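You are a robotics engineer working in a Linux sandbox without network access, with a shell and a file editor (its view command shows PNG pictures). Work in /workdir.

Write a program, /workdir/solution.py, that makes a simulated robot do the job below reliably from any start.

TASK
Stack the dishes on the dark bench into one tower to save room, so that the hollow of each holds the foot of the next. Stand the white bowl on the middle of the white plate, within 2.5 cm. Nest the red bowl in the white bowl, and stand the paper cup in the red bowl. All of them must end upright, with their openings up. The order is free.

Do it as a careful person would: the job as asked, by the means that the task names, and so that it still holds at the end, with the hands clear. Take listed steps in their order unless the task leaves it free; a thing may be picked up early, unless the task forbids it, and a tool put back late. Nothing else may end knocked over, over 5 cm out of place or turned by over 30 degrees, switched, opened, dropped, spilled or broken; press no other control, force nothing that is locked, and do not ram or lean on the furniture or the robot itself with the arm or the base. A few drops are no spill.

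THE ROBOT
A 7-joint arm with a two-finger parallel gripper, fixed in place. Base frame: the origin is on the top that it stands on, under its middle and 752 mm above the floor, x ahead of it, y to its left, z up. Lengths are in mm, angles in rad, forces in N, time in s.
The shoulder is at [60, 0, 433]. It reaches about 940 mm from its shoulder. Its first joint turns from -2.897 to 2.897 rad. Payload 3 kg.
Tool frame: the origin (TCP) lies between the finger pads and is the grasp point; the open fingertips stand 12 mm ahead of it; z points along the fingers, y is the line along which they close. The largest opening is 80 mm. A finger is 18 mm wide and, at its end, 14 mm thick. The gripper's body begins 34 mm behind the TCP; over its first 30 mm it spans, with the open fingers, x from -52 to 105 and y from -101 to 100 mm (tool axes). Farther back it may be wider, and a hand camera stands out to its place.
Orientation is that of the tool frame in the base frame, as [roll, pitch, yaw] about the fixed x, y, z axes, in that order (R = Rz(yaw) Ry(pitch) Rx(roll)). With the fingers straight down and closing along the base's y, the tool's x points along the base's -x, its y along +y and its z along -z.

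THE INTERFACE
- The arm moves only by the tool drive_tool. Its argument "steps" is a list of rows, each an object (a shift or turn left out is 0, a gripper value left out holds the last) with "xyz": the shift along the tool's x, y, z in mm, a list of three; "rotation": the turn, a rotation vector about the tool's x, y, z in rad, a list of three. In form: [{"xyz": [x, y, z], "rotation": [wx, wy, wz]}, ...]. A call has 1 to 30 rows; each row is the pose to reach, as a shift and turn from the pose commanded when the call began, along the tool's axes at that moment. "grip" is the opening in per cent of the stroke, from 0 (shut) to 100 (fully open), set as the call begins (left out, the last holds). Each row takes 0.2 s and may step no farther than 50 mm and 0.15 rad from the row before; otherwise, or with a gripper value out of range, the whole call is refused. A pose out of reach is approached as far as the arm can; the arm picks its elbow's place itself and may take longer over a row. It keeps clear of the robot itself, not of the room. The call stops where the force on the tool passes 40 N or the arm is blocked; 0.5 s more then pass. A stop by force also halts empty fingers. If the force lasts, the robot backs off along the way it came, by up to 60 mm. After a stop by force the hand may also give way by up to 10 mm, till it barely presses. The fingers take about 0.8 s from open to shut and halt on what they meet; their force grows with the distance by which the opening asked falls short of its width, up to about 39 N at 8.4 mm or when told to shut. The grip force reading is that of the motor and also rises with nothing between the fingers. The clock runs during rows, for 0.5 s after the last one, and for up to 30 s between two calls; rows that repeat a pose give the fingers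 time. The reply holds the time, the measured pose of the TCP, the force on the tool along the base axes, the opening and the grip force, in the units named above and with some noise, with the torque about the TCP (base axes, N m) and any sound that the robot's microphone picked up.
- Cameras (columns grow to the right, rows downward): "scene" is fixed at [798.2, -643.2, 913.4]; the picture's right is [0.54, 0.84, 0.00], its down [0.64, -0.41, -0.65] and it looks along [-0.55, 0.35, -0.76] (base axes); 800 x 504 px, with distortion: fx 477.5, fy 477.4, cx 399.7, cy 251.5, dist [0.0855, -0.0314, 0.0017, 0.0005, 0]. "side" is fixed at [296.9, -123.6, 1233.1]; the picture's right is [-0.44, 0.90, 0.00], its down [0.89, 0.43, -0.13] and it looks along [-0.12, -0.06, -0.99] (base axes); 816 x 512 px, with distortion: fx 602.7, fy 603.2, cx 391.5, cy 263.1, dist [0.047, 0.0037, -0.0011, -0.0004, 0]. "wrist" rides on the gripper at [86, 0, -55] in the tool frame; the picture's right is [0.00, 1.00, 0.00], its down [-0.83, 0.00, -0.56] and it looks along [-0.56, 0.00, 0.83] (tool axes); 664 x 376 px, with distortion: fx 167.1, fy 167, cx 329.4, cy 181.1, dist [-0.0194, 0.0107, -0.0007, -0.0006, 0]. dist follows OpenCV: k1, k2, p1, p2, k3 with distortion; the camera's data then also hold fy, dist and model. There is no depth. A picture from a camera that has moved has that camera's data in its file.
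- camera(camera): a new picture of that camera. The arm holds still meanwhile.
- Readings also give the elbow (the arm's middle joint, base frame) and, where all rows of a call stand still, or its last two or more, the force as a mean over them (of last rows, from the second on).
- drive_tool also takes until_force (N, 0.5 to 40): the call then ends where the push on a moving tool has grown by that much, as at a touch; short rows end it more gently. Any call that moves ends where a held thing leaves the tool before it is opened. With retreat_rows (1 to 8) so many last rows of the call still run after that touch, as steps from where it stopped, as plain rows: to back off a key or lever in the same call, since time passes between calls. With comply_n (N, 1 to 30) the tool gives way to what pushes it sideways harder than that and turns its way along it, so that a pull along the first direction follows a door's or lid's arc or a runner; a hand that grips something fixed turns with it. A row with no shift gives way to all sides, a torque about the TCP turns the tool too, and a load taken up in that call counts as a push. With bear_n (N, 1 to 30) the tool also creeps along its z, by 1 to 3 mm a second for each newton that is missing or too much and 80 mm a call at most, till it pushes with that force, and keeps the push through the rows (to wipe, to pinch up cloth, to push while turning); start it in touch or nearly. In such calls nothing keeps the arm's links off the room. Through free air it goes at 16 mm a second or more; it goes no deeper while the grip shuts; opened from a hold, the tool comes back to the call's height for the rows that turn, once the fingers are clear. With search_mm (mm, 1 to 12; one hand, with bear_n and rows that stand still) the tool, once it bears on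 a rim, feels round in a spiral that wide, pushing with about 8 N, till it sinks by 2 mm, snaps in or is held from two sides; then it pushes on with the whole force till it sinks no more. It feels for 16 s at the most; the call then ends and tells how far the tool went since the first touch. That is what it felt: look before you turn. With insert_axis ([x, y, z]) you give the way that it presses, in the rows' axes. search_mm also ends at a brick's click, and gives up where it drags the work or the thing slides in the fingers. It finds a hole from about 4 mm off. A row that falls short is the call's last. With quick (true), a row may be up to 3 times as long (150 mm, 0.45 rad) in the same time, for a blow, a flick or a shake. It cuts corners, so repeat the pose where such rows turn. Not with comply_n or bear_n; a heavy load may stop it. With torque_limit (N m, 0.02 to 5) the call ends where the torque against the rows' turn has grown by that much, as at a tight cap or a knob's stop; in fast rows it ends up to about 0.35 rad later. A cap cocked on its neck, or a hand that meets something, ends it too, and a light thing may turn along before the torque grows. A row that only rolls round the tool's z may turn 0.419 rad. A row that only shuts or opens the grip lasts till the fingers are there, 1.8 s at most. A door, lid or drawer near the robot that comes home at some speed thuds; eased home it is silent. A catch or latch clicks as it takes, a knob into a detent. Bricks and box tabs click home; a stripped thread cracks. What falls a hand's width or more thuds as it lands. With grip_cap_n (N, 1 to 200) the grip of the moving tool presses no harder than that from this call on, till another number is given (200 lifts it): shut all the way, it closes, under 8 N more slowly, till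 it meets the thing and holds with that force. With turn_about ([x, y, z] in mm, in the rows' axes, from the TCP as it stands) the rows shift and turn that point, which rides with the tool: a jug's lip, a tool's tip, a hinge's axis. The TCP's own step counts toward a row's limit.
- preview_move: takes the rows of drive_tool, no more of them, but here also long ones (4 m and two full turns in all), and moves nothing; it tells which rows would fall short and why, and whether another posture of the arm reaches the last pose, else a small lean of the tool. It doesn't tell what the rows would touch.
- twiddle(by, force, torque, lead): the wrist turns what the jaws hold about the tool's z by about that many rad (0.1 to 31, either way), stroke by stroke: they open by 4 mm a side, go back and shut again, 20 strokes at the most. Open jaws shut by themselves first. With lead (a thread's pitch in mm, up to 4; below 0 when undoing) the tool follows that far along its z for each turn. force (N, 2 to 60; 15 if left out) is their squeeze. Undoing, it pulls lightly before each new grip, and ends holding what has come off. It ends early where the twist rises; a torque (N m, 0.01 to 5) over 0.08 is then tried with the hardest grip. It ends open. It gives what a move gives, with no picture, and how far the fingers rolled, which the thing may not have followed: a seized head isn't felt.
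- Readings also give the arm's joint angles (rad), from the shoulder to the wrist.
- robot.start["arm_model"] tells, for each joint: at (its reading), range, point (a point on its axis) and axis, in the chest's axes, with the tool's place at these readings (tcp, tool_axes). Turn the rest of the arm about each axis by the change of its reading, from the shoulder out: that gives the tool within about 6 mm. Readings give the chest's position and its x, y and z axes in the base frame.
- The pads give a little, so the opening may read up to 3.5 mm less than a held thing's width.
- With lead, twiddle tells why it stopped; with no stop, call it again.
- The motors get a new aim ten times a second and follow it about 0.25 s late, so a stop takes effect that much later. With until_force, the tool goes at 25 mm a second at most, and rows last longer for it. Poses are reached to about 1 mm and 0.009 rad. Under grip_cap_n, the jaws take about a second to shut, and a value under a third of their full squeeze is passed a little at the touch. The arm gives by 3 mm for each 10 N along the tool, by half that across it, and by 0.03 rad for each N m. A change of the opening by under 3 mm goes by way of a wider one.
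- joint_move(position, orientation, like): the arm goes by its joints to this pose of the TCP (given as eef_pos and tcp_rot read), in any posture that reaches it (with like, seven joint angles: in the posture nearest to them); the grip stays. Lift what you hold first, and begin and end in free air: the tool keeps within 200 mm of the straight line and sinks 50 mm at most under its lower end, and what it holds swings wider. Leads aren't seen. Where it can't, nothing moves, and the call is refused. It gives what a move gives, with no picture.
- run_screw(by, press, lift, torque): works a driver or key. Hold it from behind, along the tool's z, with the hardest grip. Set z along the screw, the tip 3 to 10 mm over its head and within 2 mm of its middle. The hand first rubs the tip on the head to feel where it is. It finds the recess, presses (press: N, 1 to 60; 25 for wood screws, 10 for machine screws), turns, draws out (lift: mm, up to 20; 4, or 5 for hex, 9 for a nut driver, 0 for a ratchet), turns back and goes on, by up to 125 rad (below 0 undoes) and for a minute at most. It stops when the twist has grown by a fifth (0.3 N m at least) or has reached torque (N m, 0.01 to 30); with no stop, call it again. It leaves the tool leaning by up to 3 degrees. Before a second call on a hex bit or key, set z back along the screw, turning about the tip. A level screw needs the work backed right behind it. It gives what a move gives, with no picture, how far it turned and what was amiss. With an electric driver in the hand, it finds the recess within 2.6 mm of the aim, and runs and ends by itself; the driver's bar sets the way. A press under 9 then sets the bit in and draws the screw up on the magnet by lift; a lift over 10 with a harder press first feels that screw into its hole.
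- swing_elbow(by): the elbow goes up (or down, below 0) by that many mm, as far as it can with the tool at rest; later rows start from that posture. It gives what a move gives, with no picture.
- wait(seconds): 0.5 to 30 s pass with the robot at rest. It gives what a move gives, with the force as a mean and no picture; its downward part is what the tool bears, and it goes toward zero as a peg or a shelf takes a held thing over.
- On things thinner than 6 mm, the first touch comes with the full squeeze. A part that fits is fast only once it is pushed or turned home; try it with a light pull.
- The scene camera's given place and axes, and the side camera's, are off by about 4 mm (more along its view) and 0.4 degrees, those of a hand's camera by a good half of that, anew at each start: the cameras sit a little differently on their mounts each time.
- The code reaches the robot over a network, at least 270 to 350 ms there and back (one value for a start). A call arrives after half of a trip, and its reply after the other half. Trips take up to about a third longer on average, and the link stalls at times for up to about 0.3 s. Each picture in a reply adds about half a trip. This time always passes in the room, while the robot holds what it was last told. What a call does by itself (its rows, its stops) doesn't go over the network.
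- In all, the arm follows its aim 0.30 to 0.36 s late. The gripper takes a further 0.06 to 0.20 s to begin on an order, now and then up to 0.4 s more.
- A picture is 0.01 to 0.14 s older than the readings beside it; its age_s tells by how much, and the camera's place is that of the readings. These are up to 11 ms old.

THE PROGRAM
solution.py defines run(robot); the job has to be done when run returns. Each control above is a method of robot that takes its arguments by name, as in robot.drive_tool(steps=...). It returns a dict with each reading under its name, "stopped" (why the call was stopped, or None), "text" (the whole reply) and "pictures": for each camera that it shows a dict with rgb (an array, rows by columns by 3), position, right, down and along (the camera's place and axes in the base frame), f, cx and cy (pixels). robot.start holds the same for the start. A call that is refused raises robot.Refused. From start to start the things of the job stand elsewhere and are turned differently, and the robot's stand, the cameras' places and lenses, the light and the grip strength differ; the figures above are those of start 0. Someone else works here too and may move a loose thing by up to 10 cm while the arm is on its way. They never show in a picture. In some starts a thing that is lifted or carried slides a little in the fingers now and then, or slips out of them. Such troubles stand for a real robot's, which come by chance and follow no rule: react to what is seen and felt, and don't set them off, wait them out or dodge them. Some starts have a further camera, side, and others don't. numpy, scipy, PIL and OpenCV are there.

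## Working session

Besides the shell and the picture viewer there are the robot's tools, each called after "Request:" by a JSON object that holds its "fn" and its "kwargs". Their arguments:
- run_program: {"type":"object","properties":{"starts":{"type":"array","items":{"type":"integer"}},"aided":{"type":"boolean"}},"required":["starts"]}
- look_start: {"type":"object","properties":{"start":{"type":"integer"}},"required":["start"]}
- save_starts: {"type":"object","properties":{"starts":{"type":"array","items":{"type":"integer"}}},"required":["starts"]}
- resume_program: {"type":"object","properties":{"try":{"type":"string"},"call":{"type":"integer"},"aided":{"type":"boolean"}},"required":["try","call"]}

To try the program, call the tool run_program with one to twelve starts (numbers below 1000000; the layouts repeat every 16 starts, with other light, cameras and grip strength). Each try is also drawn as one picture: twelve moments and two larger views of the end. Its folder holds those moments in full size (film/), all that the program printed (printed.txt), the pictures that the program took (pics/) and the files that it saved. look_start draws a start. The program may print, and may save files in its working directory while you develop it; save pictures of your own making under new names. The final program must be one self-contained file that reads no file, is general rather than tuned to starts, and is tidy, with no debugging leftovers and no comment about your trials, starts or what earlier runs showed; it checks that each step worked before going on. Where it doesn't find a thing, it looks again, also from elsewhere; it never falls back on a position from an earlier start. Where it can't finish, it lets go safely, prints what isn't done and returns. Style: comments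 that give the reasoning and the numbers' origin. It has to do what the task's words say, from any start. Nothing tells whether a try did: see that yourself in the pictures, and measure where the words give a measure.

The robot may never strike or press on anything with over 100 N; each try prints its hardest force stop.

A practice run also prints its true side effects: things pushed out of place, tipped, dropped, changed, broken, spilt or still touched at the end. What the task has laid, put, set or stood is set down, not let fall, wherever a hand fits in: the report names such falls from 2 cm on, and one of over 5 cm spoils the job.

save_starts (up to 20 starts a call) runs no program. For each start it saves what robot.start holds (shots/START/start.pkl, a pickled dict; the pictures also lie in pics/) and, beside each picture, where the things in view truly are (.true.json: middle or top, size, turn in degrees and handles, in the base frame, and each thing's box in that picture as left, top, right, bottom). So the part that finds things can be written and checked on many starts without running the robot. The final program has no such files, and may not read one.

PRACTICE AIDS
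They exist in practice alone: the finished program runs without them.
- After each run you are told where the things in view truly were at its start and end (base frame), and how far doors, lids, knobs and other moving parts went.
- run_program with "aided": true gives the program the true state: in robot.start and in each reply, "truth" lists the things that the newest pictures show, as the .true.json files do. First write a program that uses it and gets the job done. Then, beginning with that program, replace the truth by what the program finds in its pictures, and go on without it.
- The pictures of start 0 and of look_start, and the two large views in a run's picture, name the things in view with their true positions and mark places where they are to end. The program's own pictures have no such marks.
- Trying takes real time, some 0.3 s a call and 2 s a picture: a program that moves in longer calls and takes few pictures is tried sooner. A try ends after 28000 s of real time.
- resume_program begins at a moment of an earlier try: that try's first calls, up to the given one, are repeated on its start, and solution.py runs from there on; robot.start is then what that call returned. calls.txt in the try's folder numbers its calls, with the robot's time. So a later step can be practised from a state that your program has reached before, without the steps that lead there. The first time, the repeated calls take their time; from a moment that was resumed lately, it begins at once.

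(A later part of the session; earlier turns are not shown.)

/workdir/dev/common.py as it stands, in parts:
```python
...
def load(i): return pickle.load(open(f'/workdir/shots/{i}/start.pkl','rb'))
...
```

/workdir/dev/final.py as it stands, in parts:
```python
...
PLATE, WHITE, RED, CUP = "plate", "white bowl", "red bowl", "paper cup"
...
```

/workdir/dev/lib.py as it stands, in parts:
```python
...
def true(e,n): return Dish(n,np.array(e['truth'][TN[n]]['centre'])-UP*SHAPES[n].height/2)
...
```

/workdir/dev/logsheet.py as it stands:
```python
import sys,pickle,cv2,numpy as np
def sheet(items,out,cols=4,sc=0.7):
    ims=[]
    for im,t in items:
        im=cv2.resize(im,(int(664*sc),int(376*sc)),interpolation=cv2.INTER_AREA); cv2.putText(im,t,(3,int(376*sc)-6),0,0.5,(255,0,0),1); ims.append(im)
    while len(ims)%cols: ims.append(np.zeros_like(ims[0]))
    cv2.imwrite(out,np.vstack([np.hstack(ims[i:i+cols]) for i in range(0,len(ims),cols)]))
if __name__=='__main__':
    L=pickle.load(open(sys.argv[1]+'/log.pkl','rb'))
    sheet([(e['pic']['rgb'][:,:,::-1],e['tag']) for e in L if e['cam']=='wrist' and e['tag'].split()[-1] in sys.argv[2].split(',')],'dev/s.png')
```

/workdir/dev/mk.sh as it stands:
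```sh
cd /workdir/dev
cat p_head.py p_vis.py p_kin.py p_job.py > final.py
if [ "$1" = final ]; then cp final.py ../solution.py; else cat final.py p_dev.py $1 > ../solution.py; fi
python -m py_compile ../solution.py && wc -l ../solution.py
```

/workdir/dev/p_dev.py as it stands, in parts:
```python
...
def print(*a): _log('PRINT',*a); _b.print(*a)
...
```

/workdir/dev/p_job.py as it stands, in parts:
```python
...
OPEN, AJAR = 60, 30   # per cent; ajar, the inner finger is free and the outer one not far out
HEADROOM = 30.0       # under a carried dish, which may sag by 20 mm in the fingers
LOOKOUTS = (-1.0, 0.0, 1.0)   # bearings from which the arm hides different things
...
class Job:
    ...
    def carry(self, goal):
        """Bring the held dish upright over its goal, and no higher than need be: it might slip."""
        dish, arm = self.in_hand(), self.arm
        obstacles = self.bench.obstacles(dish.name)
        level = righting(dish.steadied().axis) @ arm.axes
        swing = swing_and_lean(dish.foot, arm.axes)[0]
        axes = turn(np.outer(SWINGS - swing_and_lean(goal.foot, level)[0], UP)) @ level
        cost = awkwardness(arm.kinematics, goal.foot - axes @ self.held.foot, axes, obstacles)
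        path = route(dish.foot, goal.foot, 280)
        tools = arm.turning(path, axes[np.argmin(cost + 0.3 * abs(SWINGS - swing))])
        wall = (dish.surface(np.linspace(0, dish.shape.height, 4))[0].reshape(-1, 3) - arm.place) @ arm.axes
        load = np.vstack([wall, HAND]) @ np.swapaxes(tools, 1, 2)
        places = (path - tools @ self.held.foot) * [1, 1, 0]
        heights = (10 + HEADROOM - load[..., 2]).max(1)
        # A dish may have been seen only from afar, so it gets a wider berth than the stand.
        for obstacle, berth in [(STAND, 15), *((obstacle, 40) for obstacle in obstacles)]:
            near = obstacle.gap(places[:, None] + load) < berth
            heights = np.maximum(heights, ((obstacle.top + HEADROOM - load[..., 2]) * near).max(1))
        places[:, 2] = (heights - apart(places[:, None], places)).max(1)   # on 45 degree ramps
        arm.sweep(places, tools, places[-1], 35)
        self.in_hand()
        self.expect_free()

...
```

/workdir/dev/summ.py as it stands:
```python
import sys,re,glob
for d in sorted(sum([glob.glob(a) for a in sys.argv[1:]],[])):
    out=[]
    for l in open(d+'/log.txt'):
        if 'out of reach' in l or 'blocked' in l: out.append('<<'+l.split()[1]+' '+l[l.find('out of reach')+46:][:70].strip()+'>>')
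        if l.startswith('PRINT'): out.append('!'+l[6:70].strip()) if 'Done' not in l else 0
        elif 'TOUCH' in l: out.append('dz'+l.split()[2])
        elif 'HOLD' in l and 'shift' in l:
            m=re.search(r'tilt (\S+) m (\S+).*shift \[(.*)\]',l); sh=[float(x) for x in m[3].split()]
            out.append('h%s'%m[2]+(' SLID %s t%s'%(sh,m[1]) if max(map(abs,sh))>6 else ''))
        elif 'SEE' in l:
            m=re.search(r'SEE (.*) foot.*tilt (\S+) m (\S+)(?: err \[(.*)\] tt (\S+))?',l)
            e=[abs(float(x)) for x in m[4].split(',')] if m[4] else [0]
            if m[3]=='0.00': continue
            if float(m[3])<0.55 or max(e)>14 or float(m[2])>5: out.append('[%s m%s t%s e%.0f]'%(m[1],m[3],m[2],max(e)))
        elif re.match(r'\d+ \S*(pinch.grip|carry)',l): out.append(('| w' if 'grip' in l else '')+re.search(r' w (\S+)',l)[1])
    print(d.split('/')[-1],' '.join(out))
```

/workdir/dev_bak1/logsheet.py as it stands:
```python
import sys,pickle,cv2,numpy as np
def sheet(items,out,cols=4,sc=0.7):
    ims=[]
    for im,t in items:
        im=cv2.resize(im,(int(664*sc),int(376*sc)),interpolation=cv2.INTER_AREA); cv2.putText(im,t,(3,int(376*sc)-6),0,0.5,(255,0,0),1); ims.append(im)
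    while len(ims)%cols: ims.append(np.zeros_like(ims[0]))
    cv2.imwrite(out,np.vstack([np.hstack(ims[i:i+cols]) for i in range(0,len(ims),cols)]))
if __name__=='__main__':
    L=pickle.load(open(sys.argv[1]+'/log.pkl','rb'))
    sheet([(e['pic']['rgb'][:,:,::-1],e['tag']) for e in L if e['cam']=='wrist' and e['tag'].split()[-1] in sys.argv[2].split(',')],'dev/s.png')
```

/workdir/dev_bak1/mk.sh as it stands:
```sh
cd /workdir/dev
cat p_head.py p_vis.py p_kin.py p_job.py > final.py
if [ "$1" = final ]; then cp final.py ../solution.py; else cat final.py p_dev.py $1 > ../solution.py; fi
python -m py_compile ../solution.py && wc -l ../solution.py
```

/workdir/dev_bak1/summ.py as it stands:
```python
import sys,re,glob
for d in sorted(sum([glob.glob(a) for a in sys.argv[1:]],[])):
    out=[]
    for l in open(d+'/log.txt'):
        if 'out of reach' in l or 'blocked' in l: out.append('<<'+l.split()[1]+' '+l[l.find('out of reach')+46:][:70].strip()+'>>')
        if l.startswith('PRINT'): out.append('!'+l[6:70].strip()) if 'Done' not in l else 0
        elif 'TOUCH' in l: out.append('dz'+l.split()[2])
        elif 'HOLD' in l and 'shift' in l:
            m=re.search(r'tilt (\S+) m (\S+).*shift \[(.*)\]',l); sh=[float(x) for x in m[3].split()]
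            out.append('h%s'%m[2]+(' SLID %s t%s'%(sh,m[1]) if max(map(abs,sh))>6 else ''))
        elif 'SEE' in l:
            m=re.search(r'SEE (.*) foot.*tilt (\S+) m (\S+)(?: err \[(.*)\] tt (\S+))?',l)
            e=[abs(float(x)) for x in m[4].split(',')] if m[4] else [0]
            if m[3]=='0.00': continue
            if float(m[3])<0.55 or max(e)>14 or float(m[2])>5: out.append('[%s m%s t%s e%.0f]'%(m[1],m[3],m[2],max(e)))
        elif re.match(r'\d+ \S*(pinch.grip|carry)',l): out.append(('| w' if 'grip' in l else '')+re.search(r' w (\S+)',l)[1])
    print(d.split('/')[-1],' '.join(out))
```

Request:
{"fn": "run_program", "kwargs": {"starts": [300,301,302,303,304,305,306,307,308,309,314,316], "aided": true}}

```text
start 300: the program ran to its end; ended at 101 s after 51 calls; force stops 0; side effects: none; picture: runs/020_start300/film.png
truly, at the start (base frame, mm): basting bowl middle [258.0, 540.0, 34.0], turned -73.0 degrees; serving plate middle [315.0, 181.0, 13.0], turned -12.0 degrees; dip bowl middle [424.0, -89.0, 34.0], turned -39.0 degrees; paper cup middle [191.0, -185.0, 56.0], turned 19.0 degrees
truly, at the end (base frame, mm): basting bowl middle [316.0, 181.0, 39.0], turned -104.0 degrees; serving plate middle [315.0, 181.0, 13.0], turned -12.0 degrees; dip bowl middle [314.0, 180.0, 64.0], turned 13.0 degrees; paper cup middle [315.0, 177.0, 94.0], turned 112.0 degrees
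truly, parts that move: yellow lighter trigger slides from 0 (shut) to 9 (open) mm: -0 at the start, -0 to -0 on the way, -0 at the end
Done: plate, white bowl, red bowl and paper cup stand in one tower.

start 301: the program ran to its end; ended at 114 s after 54 calls; force stops 0; side effects: none; picture: runs/020_start301/film.png
truly, at the start (base frame, mm): basting bowl middle [18.0, -481.0, 34.0], turned 176.0 degrees; serving plate middle [224.0, -241.0, 13.0], turned -81.0 degrees; dip bowl middle [53.0, 312.0, 34.0], turned 38.0 degrees; paper cup middle [363.0, 129.0, 56.0], turned -76.0 degrees; lifting hook middle [418.0, -578.0, 7.0], turned -94.0 degrees
truly, at the end (base frame, mm): basting bowl middle [224.0, -245.0, 39.0], turned -135.0 degrees; serving plate middle [225.0, -240.0, 13.0], turned -82.0 degrees; dip bowl middle [224.0, -244.0, 64.0], turned -105.0 degrees; paper cup middle [223.0, -247.0, 94.0], turned -155.0 degrees; lifting hook middle [418.0, -578.0, 7.0], turned -94.0 degrees
truly, parts that move: yellow lighter trigger slides from 0 (shut) to 9 (open) mm: -0 at the start, -0 to -0 on the way, -0 at the end
Done: plate, white bowl, red bowl and paper cup stand in one tower.

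start 302: the program ran to its end; ended at 93 s after 50 calls; force stops 0; side effects: none; picture: runs/020_start302/film.png
truly, at the start (base frame, mm): basting bowl middle [400.0, 49.0, 34.0], turned -74.0 degrees; serving plate middle [535.0, 295.0, 13.0], turned 53.0 degrees; dip bowl middle [683.0, 609.0, 34.0], turned 46.0 degrees; paper cup middle [750.0, 119.0, 56.0], turned -148.0 degrees; lifting hook middle [382.0, -280.0, 7.0], turned -139.0 degrees
truly, at the end (base frame, mm): basting bowl middle [536.0, 297.0, 39.0], turned -52.0 degrees; serving plate middle [535.0, 295.0, 13.0], turned 53.0 degrees; dip bowl middle [539.0, 298.0, 64.0], turned 35.0 degrees; paper cup middle [541.0, 297.0, 94.0], turned -129.0 degrees
truly, parts that move: yellow lighter trigger slides from 0 (shut) to 9 (open) mm: -0 at the start, -0 to -0 on the way, -0 at the end
Done: plate, white bowl, red bowl and paper cup stand in one tower.

start 303: the program ran to its end; ended at 111 s after 52 calls; force stops 0; side effects: none; picture: runs/020_start303/film.png
truly, at the start (base frame, mm): basting bowl middle [189.0, -406.0, 34.0], turned 114.0 degrees; serving plate middle [358.0, -83.0, 13.0], turned -28.0 degrees; dip bowl middle [102.0, 372.0, 34.0], turned -23.0 degrees; paper cup middle [396.0, 194.0, 56.0], turned -166.0 degrees
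truly, at the end (base frame, mm): basting bowl middle [358.0, -85.0, 39.0], turned 170.0 degrees; serving plate middle [358.0, -83.0, 13.0], turned -28.0 degrees; dip bowl middle [358.0, -87.0, 64.0], turned -115.0 degrees; paper cup middle [358.0, -85.0, 94.0], turned 148.0 degrees; lifting hook middle [468.0, -528.0, 7.0], turned -94.0 degrees
truly, parts that move: yellow lighter trigger slides from 0 (shut) to 9 (open) mm: -0 at the start, -0 to -0 on the way, -0 at the end
Done: plate, white bowl, red bowl and paper cup stand in one tower.

start 304: the program ran to its end; ended at 118 s after 57 calls; force stops 0; side effects: none; picture: runs/020_start304/film.png
truly, at the start (base frame, mm): basting bowl middle [277.0, 105.0, 34.0], turned 10.0 degrees; serving plate middle [101.0, -313.0, 13.0], turned -40.0 degrees; dip bowl middle [296.0, -630.0, 34.0], turned -141.0 degrees; paper cup middle [97.0, -630.0, 56.0], turned -72.0 degrees
truly, at the end (base frame, mm): basting bowl middle [99.0, -310.0, 39.0], turned -84.0 degrees; serving plate middle [101.0, -313.0, 13.0], turned -40.0 degrees; dip bowl middle [96.0, -309.0, 64.0], turned -167.0 degrees; paper cup middle [96.0, -309.0, 94.0], turned -67.0 degrees
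truly, parts that move: yellow lighter trigger slides from 0 (shut) to 9 (open) mm: -0 at the start, -0 to -0 on the way, -0 at the end
Done: plate, white bowl, red bowl and paper cup stand in one tower.

start 305: the program ran to its end; ended at 104 s after 52 calls; force stops 0; side effects: none; picture: runs/020_start305/film.png
truly, at the start (base frame, mm): basting bowl middle [180.0, 360.0, 34.0], turned -53.0 degrees; serving plate middle [440.0, 34.0, 13.0], turned 139.0 degrees; dip bowl middle [569.0, -201.0, 34.0], turned -63.0 degrees; paper cup middle [335.0, -145.0, 56.0], turned -140.0 degrees
truly, at the end (base frame, mm): basting bowl middle [439.0, 34.0, 39.0], turned -128.0 degrees; serving plate middle [440.0, 34.0, 13.0], turned 139.0 degrees; dip bowl middle [438.0, 32.0, 64.0], turned -38.0 degrees; paper cup middle [437.0, 34.0, 94.0], turned -109.0 degrees
truly, parts that move: yellow lighter trigger slides from 0 (shut) to 9 (open) mm: -0 at the start, -0 to -0 on the way, -0 at the end
Done: plate, white bowl, red bowl and paper cup stand in one tower.

start 306: the program ran to its end; ended at 99 s after 50 calls; force stops 0; side effects: none; picture: runs/020_start306/film.png
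truly, at the start (base frame, mm): basting bowl middle [306.0, 157.0, 34.0], turned 9.0 degrees; serving plate middle [399.0, 448.0, 13.0], turned 122.0 degrees; dip bowl middle [649.0, 662.0, 34.0], turned -60.0 degrees; paper cup middle [705.0, 378.0, 56.0], turned 162.0 degrees
truly, at the end (base frame, mm): basting bowl middle [400.0, 446.0, 39.0], turned 32.0 degrees; serving plate middle [399.0, 448.0, 13.0], turned 122.0 degrees; dip bowl middle [401.0, 448.0, 64.0], turned -45.0 degrees; paper cup middle [399.0, 449.0, 94.0], turned -170.0 degrees
truly, parts that move: yellow lighter trigger slides from 0 (shut) to 9 (open) mm: -0 at the start, -0 to -0 on the way, -0 at the end
Done: plate, white bowl, red bowl and paper cup stand in one tower.

start 307: the program ran to its end; ended at 113 s after 53 calls; force stops 0; side effects: none; picture: runs/020_start307/film.png
truly, at the start (base frame, mm): basting bowl middle [371.0, 280.0, 34.0], turned 30.0 degrees; serving plate middle [325.0, -198.0, 13.0], turned -169.0 degrees; dip bowl middle [391.0, -463.0, 34.0], turned -27.0 degrees; paper cup middle [37.0, -354.0, 56.0], turned -129.0 degrees
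truly, at the end (base frame, mm): basting bowl middle [326.0, -200.0, 39.0], turned -49.0 degrees; serving plate middle [325.0, -198.0, 13.0], turned -169.0 degrees; dip bowl middle [324.0, -203.0, 64.0], turned -4.0 degrees; paper cup middle [323.0, -201.0, 94.0], turned -70.0 degrees
truly, parts that move: yellow lighter trigger slides from 0 (shut) to 9 (open) mm: -0 at the start, -0 to -0 on the way, -0 at the end
Done: plate, white bowl, red bowl and paper cup stand in one tower.

start 308: the program ran to its end; ended at 107 s after 51 calls; force stops 0; side effects: none; picture: runs/020_start308/film.png
truly, at the start (base frame, mm): basting bowl middle [59.0, 511.0, 34.0], turned -94.0 degrees; serving plate middle [336.0, 195.0, 13.0], turned -1.0 degrees; dip bowl middle [625.0, -49.0, 34.0], turned -161.0 degrees; paper cup middle [390.0, -177.0, 56.0], turned 31.0 degrees
truly, at the end (base frame, mm): basting bowl middle [342.0, 191.0, 39.0], turned -150.0 degrees; serving plate middle [336.0, 195.0, 13.0], turned -1.0 degrees; dip bowl middle [341.0, 189.0, 64.0], turned -121.0 degrees; paper cup middle [340.0, 188.0, 94.0], turned 92.0 degrees
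truly, parts that move: yellow lighter trigger slides from 0 (shut) to 9 (open) mm: -0 at the start, -0 to -0 on the way, -0 at the end
Done: plate, white bowl, red bowl and paper cup stand in one tower.

start 309: the program ran to its end; ended at 109 s after 52 calls; force stops 0; side effects: none; picture: runs/020_start309/film.png
truly, at the start (base frame, mm): basting bowl middle [57.0, 363.0, 34.0], turned 118.0 degrees; serving plate middle [318.0, 78.0, 13.0], turned -24.0 degrees; dip bowl middle [434.0, -307.0, 34.0], turned -42.0 degrees; paper cup middle [168.0, -306.0, 56.0], turned -20.0 degrees
truly, at the end (base frame, mm): basting bowl middle [319.0, 78.0, 39.0], turned 38.0 degrees; serving plate middle [318.0, 78.0, 13.0], turned -24.0 degrees; dip bowl middle [316.0, 79.0, 64.0], turned 7.0 degrees; paper cup middle [314.0, 81.0, 94.0], turned 61.0 degrees
truly, parts that move: yellow lighter trigger slides from 0 (shut) to 9 (open) mm: -0 at the start, -0 to -0 on the way, -0 at the end
Done: plate, white bowl, red bowl and paper cup stand in one tower.

start 314: the program ran to its end; ended at 105 s after 51 calls; force stops 0; side effects: none; picture: runs/020_start314/film.png
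truly, at the start (base frame, mm): basting bowl middle [283.0, 317.0, 34.0], turned -141.0 degrees; serving plate middle [266.0, -31.0, 13.0], turned -101.0 degrees; dip bowl middle [391.0, -302.0, 34.0], turned 73.0 degrees; paper cup middle [121.0, -272.0, 56.0], turned 26.0 degrees
truly, at the end (base frame, mm): basting bowl middle [266.0, -30.0, 39.0], turned 159.0 degrees; serving plate middle [266.0, -31.0, 13.0], turned -101.0 degrees; dip bowl middle [264.0, -32.0, 64.0], turned 109.0 degrees; paper cup middle [262.0, -32.0, 94.0], turned 100.0 degrees
truly, parts that move: yellow lighter trigger slides from 0 (shut) to 9 (open) mm: -0 at the start, -0 to -0 on the way, -0 at the end
Done: plate, white bowl, red bowl and paper cup stand in one tower.

start 316: the program ran to its end; ended at 106 s after 51 calls; force stops 0; side effects: none; picture: runs/020_start316/film.png
truly, at the start (base frame, mm): basting bowl middle [258.0, 540.0, 34.0], turned -73.0 degrees; serving plate middle [315.0, 181.0, 13.0], turned -12.0 degrees; dip bowl middle [424.0, -89.0, 34.0], turned -39.0 degrees; paper cup middle [191.0, -185.0, 56.0], turned 19.0 degrees
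truly, at the end (base frame, mm): basting bowl middle [315.0, 178.0, 39.0], turned -109.0 degrees; serving plate middle [315.0, 181.0, 13.0], turned -12.0 degrees; dip bowl middle [315.0, 178.0, 64.0], turned 6.0 degrees; paper cup middle [311.0, 181.0, 94.0], turned 110.0 degrees
Done: plate, white bowl, red bowl and paper cup stand in one tower.
```

View /workdir/runs/020_start301/film.png

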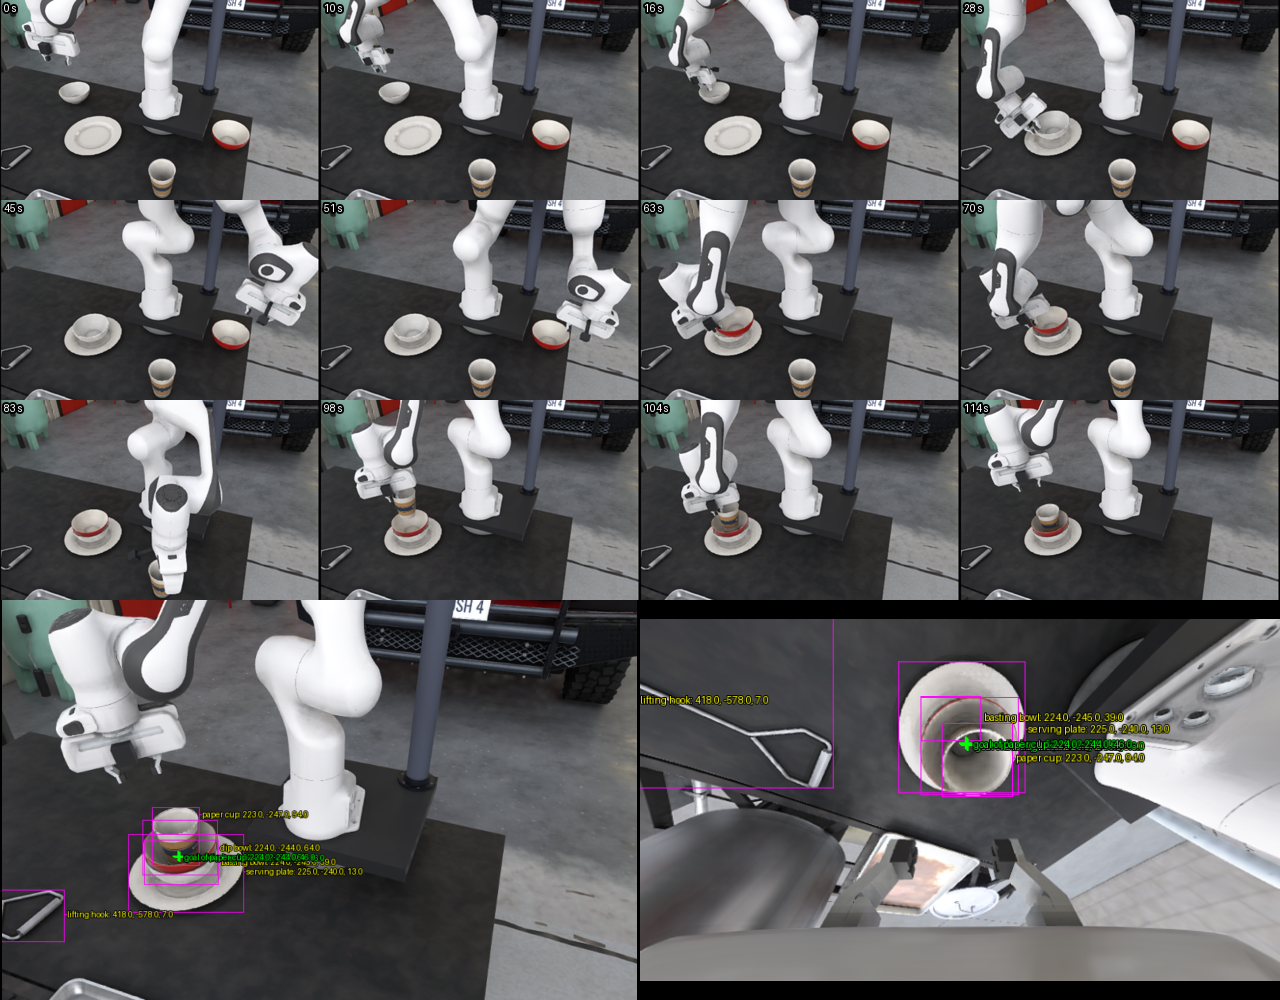

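```bash
cd /workdir; python3 dev/summ.py 'runs/020_*' | cut -c1-330; cat dev/t_map.py | head -40; python3 - <<'E'
import json,glob
names={}
for f in sorted(glob.glob('/workdir/shots/*/**/*.true.json',recursive=True)):
    d=json.load(open(f))
    L=d if isinstance(d,list) else d.get('things',d)
    for o in L:
        if isinstance(o,dict): names.setdefault(o['name'],set()).add(f.split('/')[3])
print({k:len(v) for k,v in names.items()})
E
```

```text
020_start300 | w11.7 11.3 h0.73 dz1.4 | w10.0 10.0 h0.82 dz10.0 | w4.3 4.3 h0.89 dz-2.0
020_start301 [plate m0.99 t0.0 e18] [white bowl m0.88 t0.0 e21] [red bowl m0.86 t0.0 e16] | w11.2 12.7 h0.84 SLID [36.7, -25.6, -0.4] t36.4 dz-1.2 | w10.7 10.0 10.0 h0.79 dz6.0 | w4.3 4.2 h0.80 dz-2.8
020_start302 | w11.4 11.4 h0.80 dz0.4 | w11.3 11.3 h0.76 dz7.6 | w3.1 2.5 h0.87 dz-2.0
020_start303 | w11.6 11.6 h0.88 dz1.3 | w11.1 10.2 h0.89 dz6.5 | w2.8 2.8 h0.81 dz-1.2
020_start304 | w10.9 9.7 h0.81 dz3.0 | w11.2 11.2 h0.76 dz10.7 | w3.9 3.9 h0.82 dz0.2
020_start305 | w9.9 9.9 h0.77 SLID [6.4, -1.0, -0.7] t2.8 dz1.6 | w9.7 9.7 h0.85 dz10.4 | w3.5 3.5 h0.79 dz-0.8
020_start306 | w10.6 10.8 h0.83 dz2.7 | w11.8 11.9 h0.80 dz6.4 | w4.0 2.8 h0.77 SLID [-7.9, -3.7, 1.2] t3.5 dz-1.5
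020_start307 | w9.9 9.9 h0.75 dz0.6 | w10.9 10.0 h0.82 dz7.2 | w3.7 3.7 h0.82 dz-0.1
020_start308 | w10.8 10.8 h0.68 SLID [6.6, 2.3, -2.1] t2.0 dz3.7 | w11.4 11.4 h0.79 dz6.4 | w4.6 4.5 h0.79 dz-0.5
020_start309 | w10.7 10.1 h0.78 dz1.3 | w10.8 9.8 h0.74 [white bowl m0.54 t0.0 e3] dz7.1 | w3.7 3.3 h0.83 dz-2.5
020_start314 | w11.0 11.1 h0.80 dz1.0 | w11.9 11.6 h0.82 dz6.9 | w4.7 4.7 h0.67 dz-1.1
020_start316 | w11.8 11.6 h0.71 dz1.7 | w10.2 10.2 h0.80 dz12.3 [paper cup m0.75 t6.4 e7] | w3.9 3.9 h0.83 dz-0.7
from lib import *
def top(i,paths=None):
    s=common.load(i); T=common.truth(i)
    X,Y=np.meshgrid(np.arange(1000,-400,-3.),np.arange(750,-750,-3.),indexing='ij'); P=np.stack([X,Y,0*X],-1)
    im=np.zeros(X.shape+(3,),np.uint8)
    for c in('side','scene'):
        if c not in s['pictures']: continue
        R=Rotation.from_euler('xyz',s['tcp_rot']).as_matrix()
        v=View(s['pictures'][c],KIN.balls(np.array(s['joint angles']),np.array(s['eef_pos']),R,80,False),False)
        u,w,seen=v.project(P); col=cv2.remap(s['pictures'][c]['rgb'][:,:,::-1].copy(),u,w,cv2.INTER_LINEAR)
        ok=seen&np.stack([v.clear(p,[]) for p in P])&((im.sum(-1)==0)|(col.sum(-1)<im.sum(-1)))
        im[ok]=np.maximum(col[ok],1)
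    px=lambda p:(int((750-p[1])/3),int((1000-p[0])/3))
    for r in(260,330): cv2.circle(im,px(COLUMN),r//3,(0,200,255),1)
    cv2.rectangle(im,px((150,210)),px((-195,-130)),(255,100,0),1)
    D={k:np.array(T[TN[k]]['centre'])*[1,1,0] for k in TOWER}
    for k in TOWER: cv2.circle(im,px(D[k]),int(SHAPES[k].radius/3),(0,255,0),1)
    for k in TOWER[1:]:
        p=(paths or (lambda k,a,b:route(a,b,260)))(k,D[k],D[PLATE]); cv2.polylines(im,[np.array([px(q) for q in p])],False,(0,0,255),1)
    return im
if __name__=='__main__':
    sheet([(top(i),str(i)) for i in(0,3,4,5,6,9,10,12,13,15,7,1)],'/workdir/dev/s.png',cols=4,sc=0.95)
{'basting bowl': 36, 'serving plate': 36, 'dip bowl': 36, 'paper cup': 36, 'lifting hook': 5, 'gas lighter': 1, 'yellow lighter trigger': 1, 'frying pot': 1}
```

```bash
cd /workdir; sed -n 1,60p runs/020_start301/log.txt | grep -v "best" | cut -c1-200 | sed -n 8,36p; cat dev/ls.py; grep -n "PIC" runs/020_start301/log.txt | head -9 | tr '\n' ' '
```

```text
   SEE paper cup foot [362.7, 142.3, 0.0] tilt 0.0 m 0.93 err [-0.3, 13.3, 0.0] tt 0
4 advance.approach.travel 9.7 [-3.9, -558.3, 155.1] F [-0.4, 0.0, 0.3] T [0.0, -0.02, 0.03] w 48.3 0.0 [-1.49, 0.62, -0.21, 1.91, 0.2, 0.93, -1.57]  
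5 PIC wrist
   SEE white bowl foot [15.6, -483.4, 0.9] tilt 0.2 m 0.93 err [-2.4, -2.3, 0.9] tt 0
   SEE white bowl foot [15.6, -483.4, 0.0] tilt 0.2 m 0.93 err [-2.4, -2.3, -0.0] tt 0
6 advance.approach 12.1 [-6.4, -564.0, 98.2] F [0.4, 0.5, 0.0] T [-0.02, -0.04, 0.01] w 48.3 0.0 [-1.52, 0.76, -0.19, 1.85, 0.23, 0.85, -1.6]  
7 PIC wrist
   SEE white bowl foot [15.3, -483.2, -0.5] tilt 0.2 m 0.89 err [-2.7, -2.1, -0.5] tt 0
   SEE white bowl foot [15.3, -483.2, 0.0] tilt 0.2 m 0.89 err [-2.7, -2.1, -0.0] tt 0
8 advance.pinch 15.7 [-1.9, -550.5, 49.0] F [-0.2, 0.2, 0.1] T [0.02, 0.0, 0.01] w 48.3 0.1 [-1.52, 0.85, -0.16, 1.85, 0.26, 0.76, -1.6]  
9 advance.pinch.grip 17.9 [-1.7, -550.5, 49.5] F [0.79, 0.63, 1.19] T [0.08, 0.07, -0.1] w 11.2 42.6 [-1.52, 0.85, -0.17, 1.85, 0.26, 0.77, -1.6]  
   HOLD white bowl foot [15.4, -482.9, -0.0] tilt 0.0 m 0.89 err [-2.6, -1.9, -0.0] tt 0 
10 advance.carry 22.0 [258.5, -283.1, 106.7] F [0.2, -1.1, -4.0] T [-0.14, -0.16, 0.01] w 12.7 42.7 [-1.01, 0.36, 0.04, 2.65, 0.06, 0.43, -1.5]  
11 PIC wrist
   HOLD white bowl foot [204.5, -260.8, 49.4] tilt 36.4 m 0.84 err [-0.2, -1.4, -0.2] tt 38 shift [ 36.7 -25.6  -0.4]
   SEE plate foot [224.1, -240.5, 0.0] tilt 0.0 m 0.70 err [-0.9, -0.5, 0.0] tt 0
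12 advance.lower.lower 25.4 [264.0, -294.7, 96.1] F [-0.8, -0.2, -2.9] T [-0.14, -0.13, -0.01] w 12.7 42.9 [-1.35, 0.61, 0.2, 2.28, 0.32, 1.04, -1.98]  
13 advance.lower.lower 27.6 [264.0, -293.4, 70.2] F [0.4, 0.0, -3.3] T [-0.16, -0.11, 0.02] w 12.7 43.3 [-1.35, 0.69, 0.19, 2.25, 0.32, 1.0, -2.0]  
14 advance.lower.lower 30.9 [264.7, -293.8, 51.1] F [-0.3, -1.0, -3.5] T [-0.19, -0.14, -0.02] w 12.8 42.9 [-1.35, 0.74, 0.19, 2.22, 0.32, 0.97, -2.01] stopped in row 12: the force on the tool changed
   TOUCH dz -1.2 True
15 advance.release.grip 32.2 [264.8, -293.8, 51.2] F [-0.2, -0.21, -1.08] T [-0.01, 0.03, -0.03] w 23.6 0.1 [-1.35, 0.74, 0.19, 2.22, 0.32, 0.97, -2.01]  
16 advance.release.withdraw 34.0 [260.6, -326.7, 80.7] F [0.0, 0.8, 0.4] T [0.03, -0.01, 0.02] w 23.6 0.0 [-1.36, 0.7, 0.17, 2.16, 0.3, 1.08, -2.0]  
17 advance.release.withdraw 35.4 [260.6, -326.4, 130.1] F [0.6, 0.6, -0.2] T [-0.04, -0.01, -0.01] w 47.5 0.2 [-1.37, 0.56, 0.18, 2.22, 0.31, 1.16, -1.98]  
   SEE white bowl foot [224.1, -240.5, 5.0] tilt 0.0 m 0.00 err [11.1, 0.5, -38.0] tt 38
18 PIC wrist
   SEE plate foot [220.3, -242.5, 0.0] tilt 0.0 m 0.68 err [-4.7, -2.5, 0.0] tt 0
   SEE white bowl foot [224.0, -247.8, 5.0] tilt 0.0 m 0.82 err [0.0, -2.8, 0.0] tt 0
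19 advance.approach.travel 44.4 [102.4, 385.6, 214.8] F [-0.3, 0.3, 0.1] T [-0.01, 0.01, 0.04] w 47.5 0.1 [0.24, 0.29, 1.17, 2.53, -0.34, 0.85, -1.35]  
20 advance.approach.travel 46.1 [47.9, 429.3, 154.5] F [0.7, 0.1, -0.3] T [0.02, 0.02, 0.0] w 47.5 0.0 [0.65, 0.57, 0.88, 2.37, -0.65, 0.83, -1.13]  
import sys,pickle; sys.path.insert(0,'/workdir/dev')
from logsheet import sheet
L=pickle.load(open(sys.argv[1]+'/log.pkl','rb')); ns=[int(x) for x in sys.argv[2].split(',')]
sheet([(e['pic']['rgb'][:,:,::-1],e['tag']) for e in L if e['n'] in ns],'/workdir/dev/s.png',cols=int(sys.argv[3]) if len(sys.argv)>3 else 3,sc=0.9)
2:1 PIC scene 3:2 PIC side 4:3 PIC wrist 18:5 PIC wrist 23:7 PIC wrist 30:11 PIC wrist 43:18 PIC wrist 50:22 PIC wrist 54:24 PIC wrist 
```

```bash
cd /workdir/dev; python3 - <<'E'
p=open('p_job.py').read()
old=[l for l in p.split('\n') if l.startswith('HEADROOM')][0]
p=p.replace(old,'''# Room under a carried dish. A bowl that pivots in the fingers sags by 25 mm, the cup by less;
# the white bowl only crosses the plate's low rim, and should stay within 50 mm of its floor.
HEADROOM = {WHITE: 30.0, RED: 38.0, CUP: 33.0}''')
p=p.replace('''        heights = (10 + HEADROOM - load[..., 2]).max(1)''','''        lift = HEADROOM[dish.name] - load[..., 2]
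        heights = lift.max(1) + 14   # flat tools may lie about on the bench''')
p=p.replace('((obstacle.top + HEADROOM - load[..., 2]) * near)','((obstacle.top + lift) * near)')
open('p_job.py','w').write(p)
E
sh mk.sh
```

```text
1098 ../solution.py
```

Request:
{"fn": "run_program", "kwargs": {"starts": [310,311,312,313,315,317,318,319,320,321,322,323], "aided": true}}

```text
start 310: the program ran to its end; ended at 104 s after 52 calls; force stops 0; side effects: none; picture: runs/021_start310/film.png
truly, at the start (base frame, mm): basting bowl middle [641.0, 341.0, 34.0], turned -25.0 degrees; serving plate middle [511.0, 106.0, 13.0], turned 63.0 degrees; dip bowl middle [208.0, -249.0, 34.0], turned -148.0 degrees; paper cup middle [293.0, 304.0, 56.0], turned -8.0 degrees
truly, at the end (base frame, mm): basting bowl middle [512.0, 108.0, 39.0], turned -36.0 degrees; serving plate middle [511.0, 106.0, 13.0], turned 63.0 degrees; dip bowl middle [509.0, 107.0, 64.0], turned -78.0 degrees; paper cup middle [509.0, 107.0, 94.0], turned -45.0 degrees
Done: plate, white bowl, red bowl and paper cup stand in one tower.

start 311: the program ran to its end; ended at 124 s after 69 calls; force stops 0; side effects: none; picture: runs/021_start311/film.png
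truly, at the start (base frame, mm): basting bowl middle [189.0, -242.0, 34.0], turned -165.0 degrees; serving plate middle [530.0, -343.0, 13.0], turned -46.0 degrees; dip bowl middle [724.0, -571.0, 34.0], turned 1.0 degrees; paper cup middle [236.0, -592.0, 56.0], turned -79.0 degrees
truly, at the end (base frame, mm): basting bowl middle [528.0, -342.0, 39.0], turned -122.0 degrees; serving plate middle [530.0, -343.0, 13.0], turned -46.0 degrees; dip bowl middle [531.0, -344.0, 64.0], turned -8.0 degrees; paper cup middle [533.0, -345.0, 94.0], turned -22.0 degrees
truly, parts that move: yellow lighter trigger slides from 0 (shut) to 9 (open) mm: -0 at the start, -0 to -0 on the way, -0 at the end
Setback: the paper cup slipped out of the fingers.
Done: plate, white bowl, red bowl and paper cup stand in one tower.

start 312: the program ran to its end; ended at 97 s after 50 calls; force stops 0; side effects: none; picture: runs/021_start312/film.png
truly, at the start (base frame, mm): basting bowl middle [333.0, 105.0, 34.0], turned 130.0 degrees; serving plate middle [624.0, 100.0, 13.0], turned -1.0 degrees; dip bowl middle [927.0, 166.0, 34.0], turned -110.0 degrees; paper cup middle [846.0, -110.0, 56.0], turned -43.0 degrees
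truly, at the end (base frame, mm): basting bowl middle [622.0, 98.0, 39.0], turned 121.0 degrees; serving plate middle [624.0, 100.0, 13.0], turned -1.0 degrees; dip bowl middle [622.0, 99.0, 64.0], turned -90.0 degrees; paper cup middle [620.0, 101.0, 94.0], turned -28.0 degrees
truly, parts that move: yellow lighter trigger slides from 0 (shut) to 9 (open) mm: -0 at the start, -0 to -0 on the way, -0 at the end
Done: plate, white bowl, red bowl and paper cup stand in one tower.

start 313: the program ran to its end; ended at 111 s after 56 calls; force stops 0; side effects: none; picture: runs/021_start313/film.png
truly, at the start (base frame, mm): basting bowl middle [383.0, 176.0, 34.0], turned -140.0 degrees; serving plate middle [351.0, -87.0, 13.0], turned -87.0 degrees; dip bowl middle [332.0, -449.0, 34.0], turned -92.0 degrees; paper cup middle [83.0, -417.0, 56.0], turned 156.0 degrees
truly, at the end (base frame, mm): basting bowl middle [353.0, -87.0, 39.0], turned 177.0 degrees; serving plate middle [351.0, -87.0, 13.0], turned -87.0 degrees; dip bowl middle [352.0, -88.0, 64.0], turned -51.0 degrees; paper cup middle [354.0, -90.0, 94.0], turned -133.0 degrees
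truly, parts that move: yellow lighter trigger slides from 0 (shut) to 9 (open) mm: -0 at the start, -0 to -0 on the way, -0 at the end
Done: plate, white bowl, red bowl and paper cup stand in one tower.

start 315: the program ran to its end; ended at 115 s after 56 calls; force stops 0; side effects: none; picture: runs/021_start315/film.png
truly, at the start (base frame, mm): basting bowl middle [876.0, 212.0, 34.0], turned 54.0 degrees; serving plate middle [432.0, 222.0, 13.0], turned 87.0 degrees; dip bowl middle [372.0, -40.0, 34.0], turned 15.0 degrees; paper cup middle [293.0, 462.0, 56.0], turned 176.0 degrees
truly, at the end (base frame, mm): basting bowl middle [432.0, 222.0, 39.0], turned 48.0 degrees; serving plate middle [432.0, 222.0, 13.0], turned 87.0 degrees; dip bowl middle [431.0, 222.0, 64.0], turned 46.0 degrees; paper cup middle [435.0, 221.0, 94.0], turned 148.0 degrees; lifting hook middle [828.0, 468.0, 7.0], turned -4.0 degrees
truly, parts that move: yellow lighter trigger slides from 0 (shut) to 9 (open) mm: -0 at the start, -0 to -0 on the way, -0 at the end
Done: plate, white bowl, red bowl and paper cup stand in one tower.

start 317: the program ran to its end; ended at 125 s after 55 calls; force stops 0; side effects: none; picture: runs/021_start317/film.png
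truly, at the start (base frame, mm): basting bowl middle [18.0, -481.0, 34.0], turned 176.0 degrees; serving plate middle [224.0, -241.0, 13.0], turned -81.0 degrees; dip bowl middle [53.0, 312.0, 34.0], turned 38.0 degrees; paper cup middle [363.0, 129.0, 56.0], turned -76.0 degrees; frying pot middle [738.0, -478.0, 194.0], turned 93.0 degrees; lifting hook middle [418.0, -578.0, 7.0], turned -94.0 degrees
truly, at the end (base frame, mm): basting bowl middle [226.0, -240.0, 39.0], turned -146.0 degrees; serving plate middle [224.0, -241.0, 13.0], turned -81.0 degrees; dip bowl middle [225.0, -237.0, 64.0], turned -110.0 degrees; paper cup middle [226.0, -235.0, 94.0], turned -154.0 degrees; lifting hook middle [418.0, -578.0, 7.0], turned -94.0 degrees
truly, parts that move: yellow lighter trigger slides from 0 (shut) to 9 (open) mm: -0 at the start, -0 to -0 on the way, -0 at the end
Done: plate, white bowl, red bowl and paper cup stand in one tower.

start 318: the program ran to its end; ended at 108 s after 54 calls; force stops 0; side effects: none; picture: runs/021_start318/film.png
truly, at the start (base frame, mm): basting bowl middle [400.0, 49.0, 34.0], turned -74.0 degrees; serving plate middle [535.0, 295.0, 13.0], turned 53.0 degrees; dip bowl middle [683.0, 609.0, 34.0], turned 46.0 degrees; paper cup middle [750.0, 119.0, 56.0], turned -148.0 degrees
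truly, at the end (base frame, mm): basting bowl middle [543.0, 308.0, 39.0], turned -49.0 degrees; serving plate middle [543.0, 308.0, 13.0], turned 53.0 degrees; dip bowl middle [544.0, 308.0, 64.0], turned 37.0 degrees; paper cup middle [542.0, 306.0, 94.0], turned -126.0 degrees
truly, parts that move: yellow lighter trigger slides from 0 (shut) to 9 (open) mm: -0 at the start, -0 to -0 on the way, -0 at the end
Done: plate, white bowl, red bowl and paper cup stand in one tower.

start 319: the program ran to its end; ended at 107 s after 52 calls; force stops 0; side effects: none; picture: runs/021_start319/film.png
truly, at the start (base frame, mm): basting bowl middle [189.0, -406.0, 34.0], turned 114.0 degrees; serving plate middle [358.0, -83.0, 13.0], turned -28.0 degrees; dip bowl middle [102.0, 372.0, 34.0], turned -23.0 degrees; paper cup middle [396.0, 194.0, 56.0], turned -166.0 degrees; gas lighter middle [648.0, 377.0, 12.0], turned 23.0 degrees; yellow lighter trigger middle [624.0, 360.0, 12.0], slid to -0.0 (shut 0.0, open 9.0)
truly, at the end (base frame, mm): basting bowl middle [358.0, -85.0, 39.0], turned 167.0 degrees; serving plate middle [358.0, -83.0, 13.0], turned -28.0 degrees; dip bowl middle [355.0, -85.0, 64.0], turned -125.0 degrees; paper cup middle [357.0, -83.0, 94.0], turned 145.0 degrees; lifting hook middle [468.0, -528.0, 7.0], turned -94.0 degrees
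truly, parts that move: yellow lighter trigger slides from 0 (shut) to 9 (open) mm: -0 at the start, -0 to -0 on the way, -0 at the end
Done: plate, white bowl, red bowl and paper cup stand in one tower.

start 320: the program ran to its end; ended at 109 s after 52 calls; force stops 0; side effects: none; picture: runs/021_start320/film.png
truly, at the start (base frame, mm): basting bowl middle [277.0, 105.0, 34.0], turned 10.0 degrees; serving plate middle [101.0, -313.0, 13.0], turned -40.0 degrees; dip bowl middle [296.0, -630.0, 34.0], turned -141.0 degrees; paper cup middle [97.0, -630.0, 56.0], turned -72.0 degrees
truly, at the end (base frame, mm): basting bowl middle [102.0, -311.0, 39.0], turned -101.0 degrees; serving plate middle [101.0, -313.0, 13.0], turned -40.0 degrees; dip bowl middle [100.0, -309.0, 64.0], turned -157.0 degrees; paper cup middle [99.0, -309.0, 94.0], turned -69.0 degrees
truly, parts that move: yellow lighter trigger slides from 0 (shut) to 9 (open) mm: -0 at the start, -0 to -0 on the way, -0 at the end
Done: plate, white bowl, red bowl and paper cup stand in one tower.

start 321: the program ran to its end; ended at 99 s after 51 calls; force stops 0; side effects: none; picture: runs/021_start321/film.png
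truly, at the start (base frame, mm): basting bowl middle [180.0, 360.0, 34.0], turned -53.0 degrees; serving plate middle [440.0, 34.0, 13.0], turned 139.0 degrees; dip bowl middle [569.0, -201.0, 34.0], turned -63.0 degrees; paper cup middle [335.0, -145.0, 56.0], turned -140.0 degrees
truly, at the end (base frame, mm): basting bowl middle [441.0, 32.0, 39.0], turned -121.0 degrees; serving plate middle [440.0, 34.0, 13.0], turned 139.0 degrees; dip bowl middle [439.0, 29.0, 64.0], turned -35.0 degrees; paper cup middle [437.0, 28.0, 94.0], turned -108.0 degrees
truly, parts that move: yellow lighter trigger slides from 0 (shut) to 9 (open) mm: -0 at the start, -0 to -0 on the way, -0 at the end
Done: plate, white bowl, red bowl and paper cup stand in one tower.

start 322: the program ran to its end; ended at 100 s after 50 calls; force stops 0; side effects: none; picture: runs/021_start322/film.png
truly, at the start (base frame, mm): basting bowl middle [306.0, 157.0, 34.0], turned 9.0 degrees; serving plate middle [399.0, 448.0, 13.0], turned 122.0 degrees; dip bowl middle [649.0, 662.0, 34.0], turned -60.0 degrees; paper cup middle [705.0, 378.0, 56.0], turned 162.0 degrees
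truly, at the end (base frame, mm): basting bowl middle [397.0, 446.0, 39.0], turned 24.0 degrees; serving plate middle [399.0, 448.0, 13.0], turned 122.0 degrees; dip bowl middle [399.0, 449.0, 64.0], turned -32.0 degrees; paper cup middle [399.0, 449.0, 94.0], turned -172.0 degrees
truly, parts that move: yellow lighter trigger slides from 0 (shut) to 9 (open) mm: -0 at the start, -0 to -0 on the way, -0 at the end
Done: plate, white bowl, red bowl and paper cup stand in one tower.

start 323: the program ran to its end; ended at 105 s after 52 calls; force stops 0; side effects: none; picture: runs/021_start323/film.png
truly, at the start (base frame, mm): basting bowl middle [371.0, 280.0, 34.0], turned 30.0 degrees; serving plate middle [325.0, -198.0, 13.0], turned -169.0 degrees; dip bowl middle [391.0, -463.0, 34.0], turned -27.0 degrees; paper cup middle [37.0, -354.0, 56.0], turned -129.0 degrees
truly, at the end (base frame, mm): basting bowl middle [328.0, -197.0, 39.0], turned -48.0 degrees; serving plate middle [325.0, -198.0, 13.0], turned -169.0 degrees; dip bowl middle [325.0, -195.0, 64.0], turned -7.0 degrees; paper cup middle [321.0, -196.0, 94.0], turned -63.0 degrees
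Done: plate, white bowl, red bowl and paper cup stand in one tower.
```

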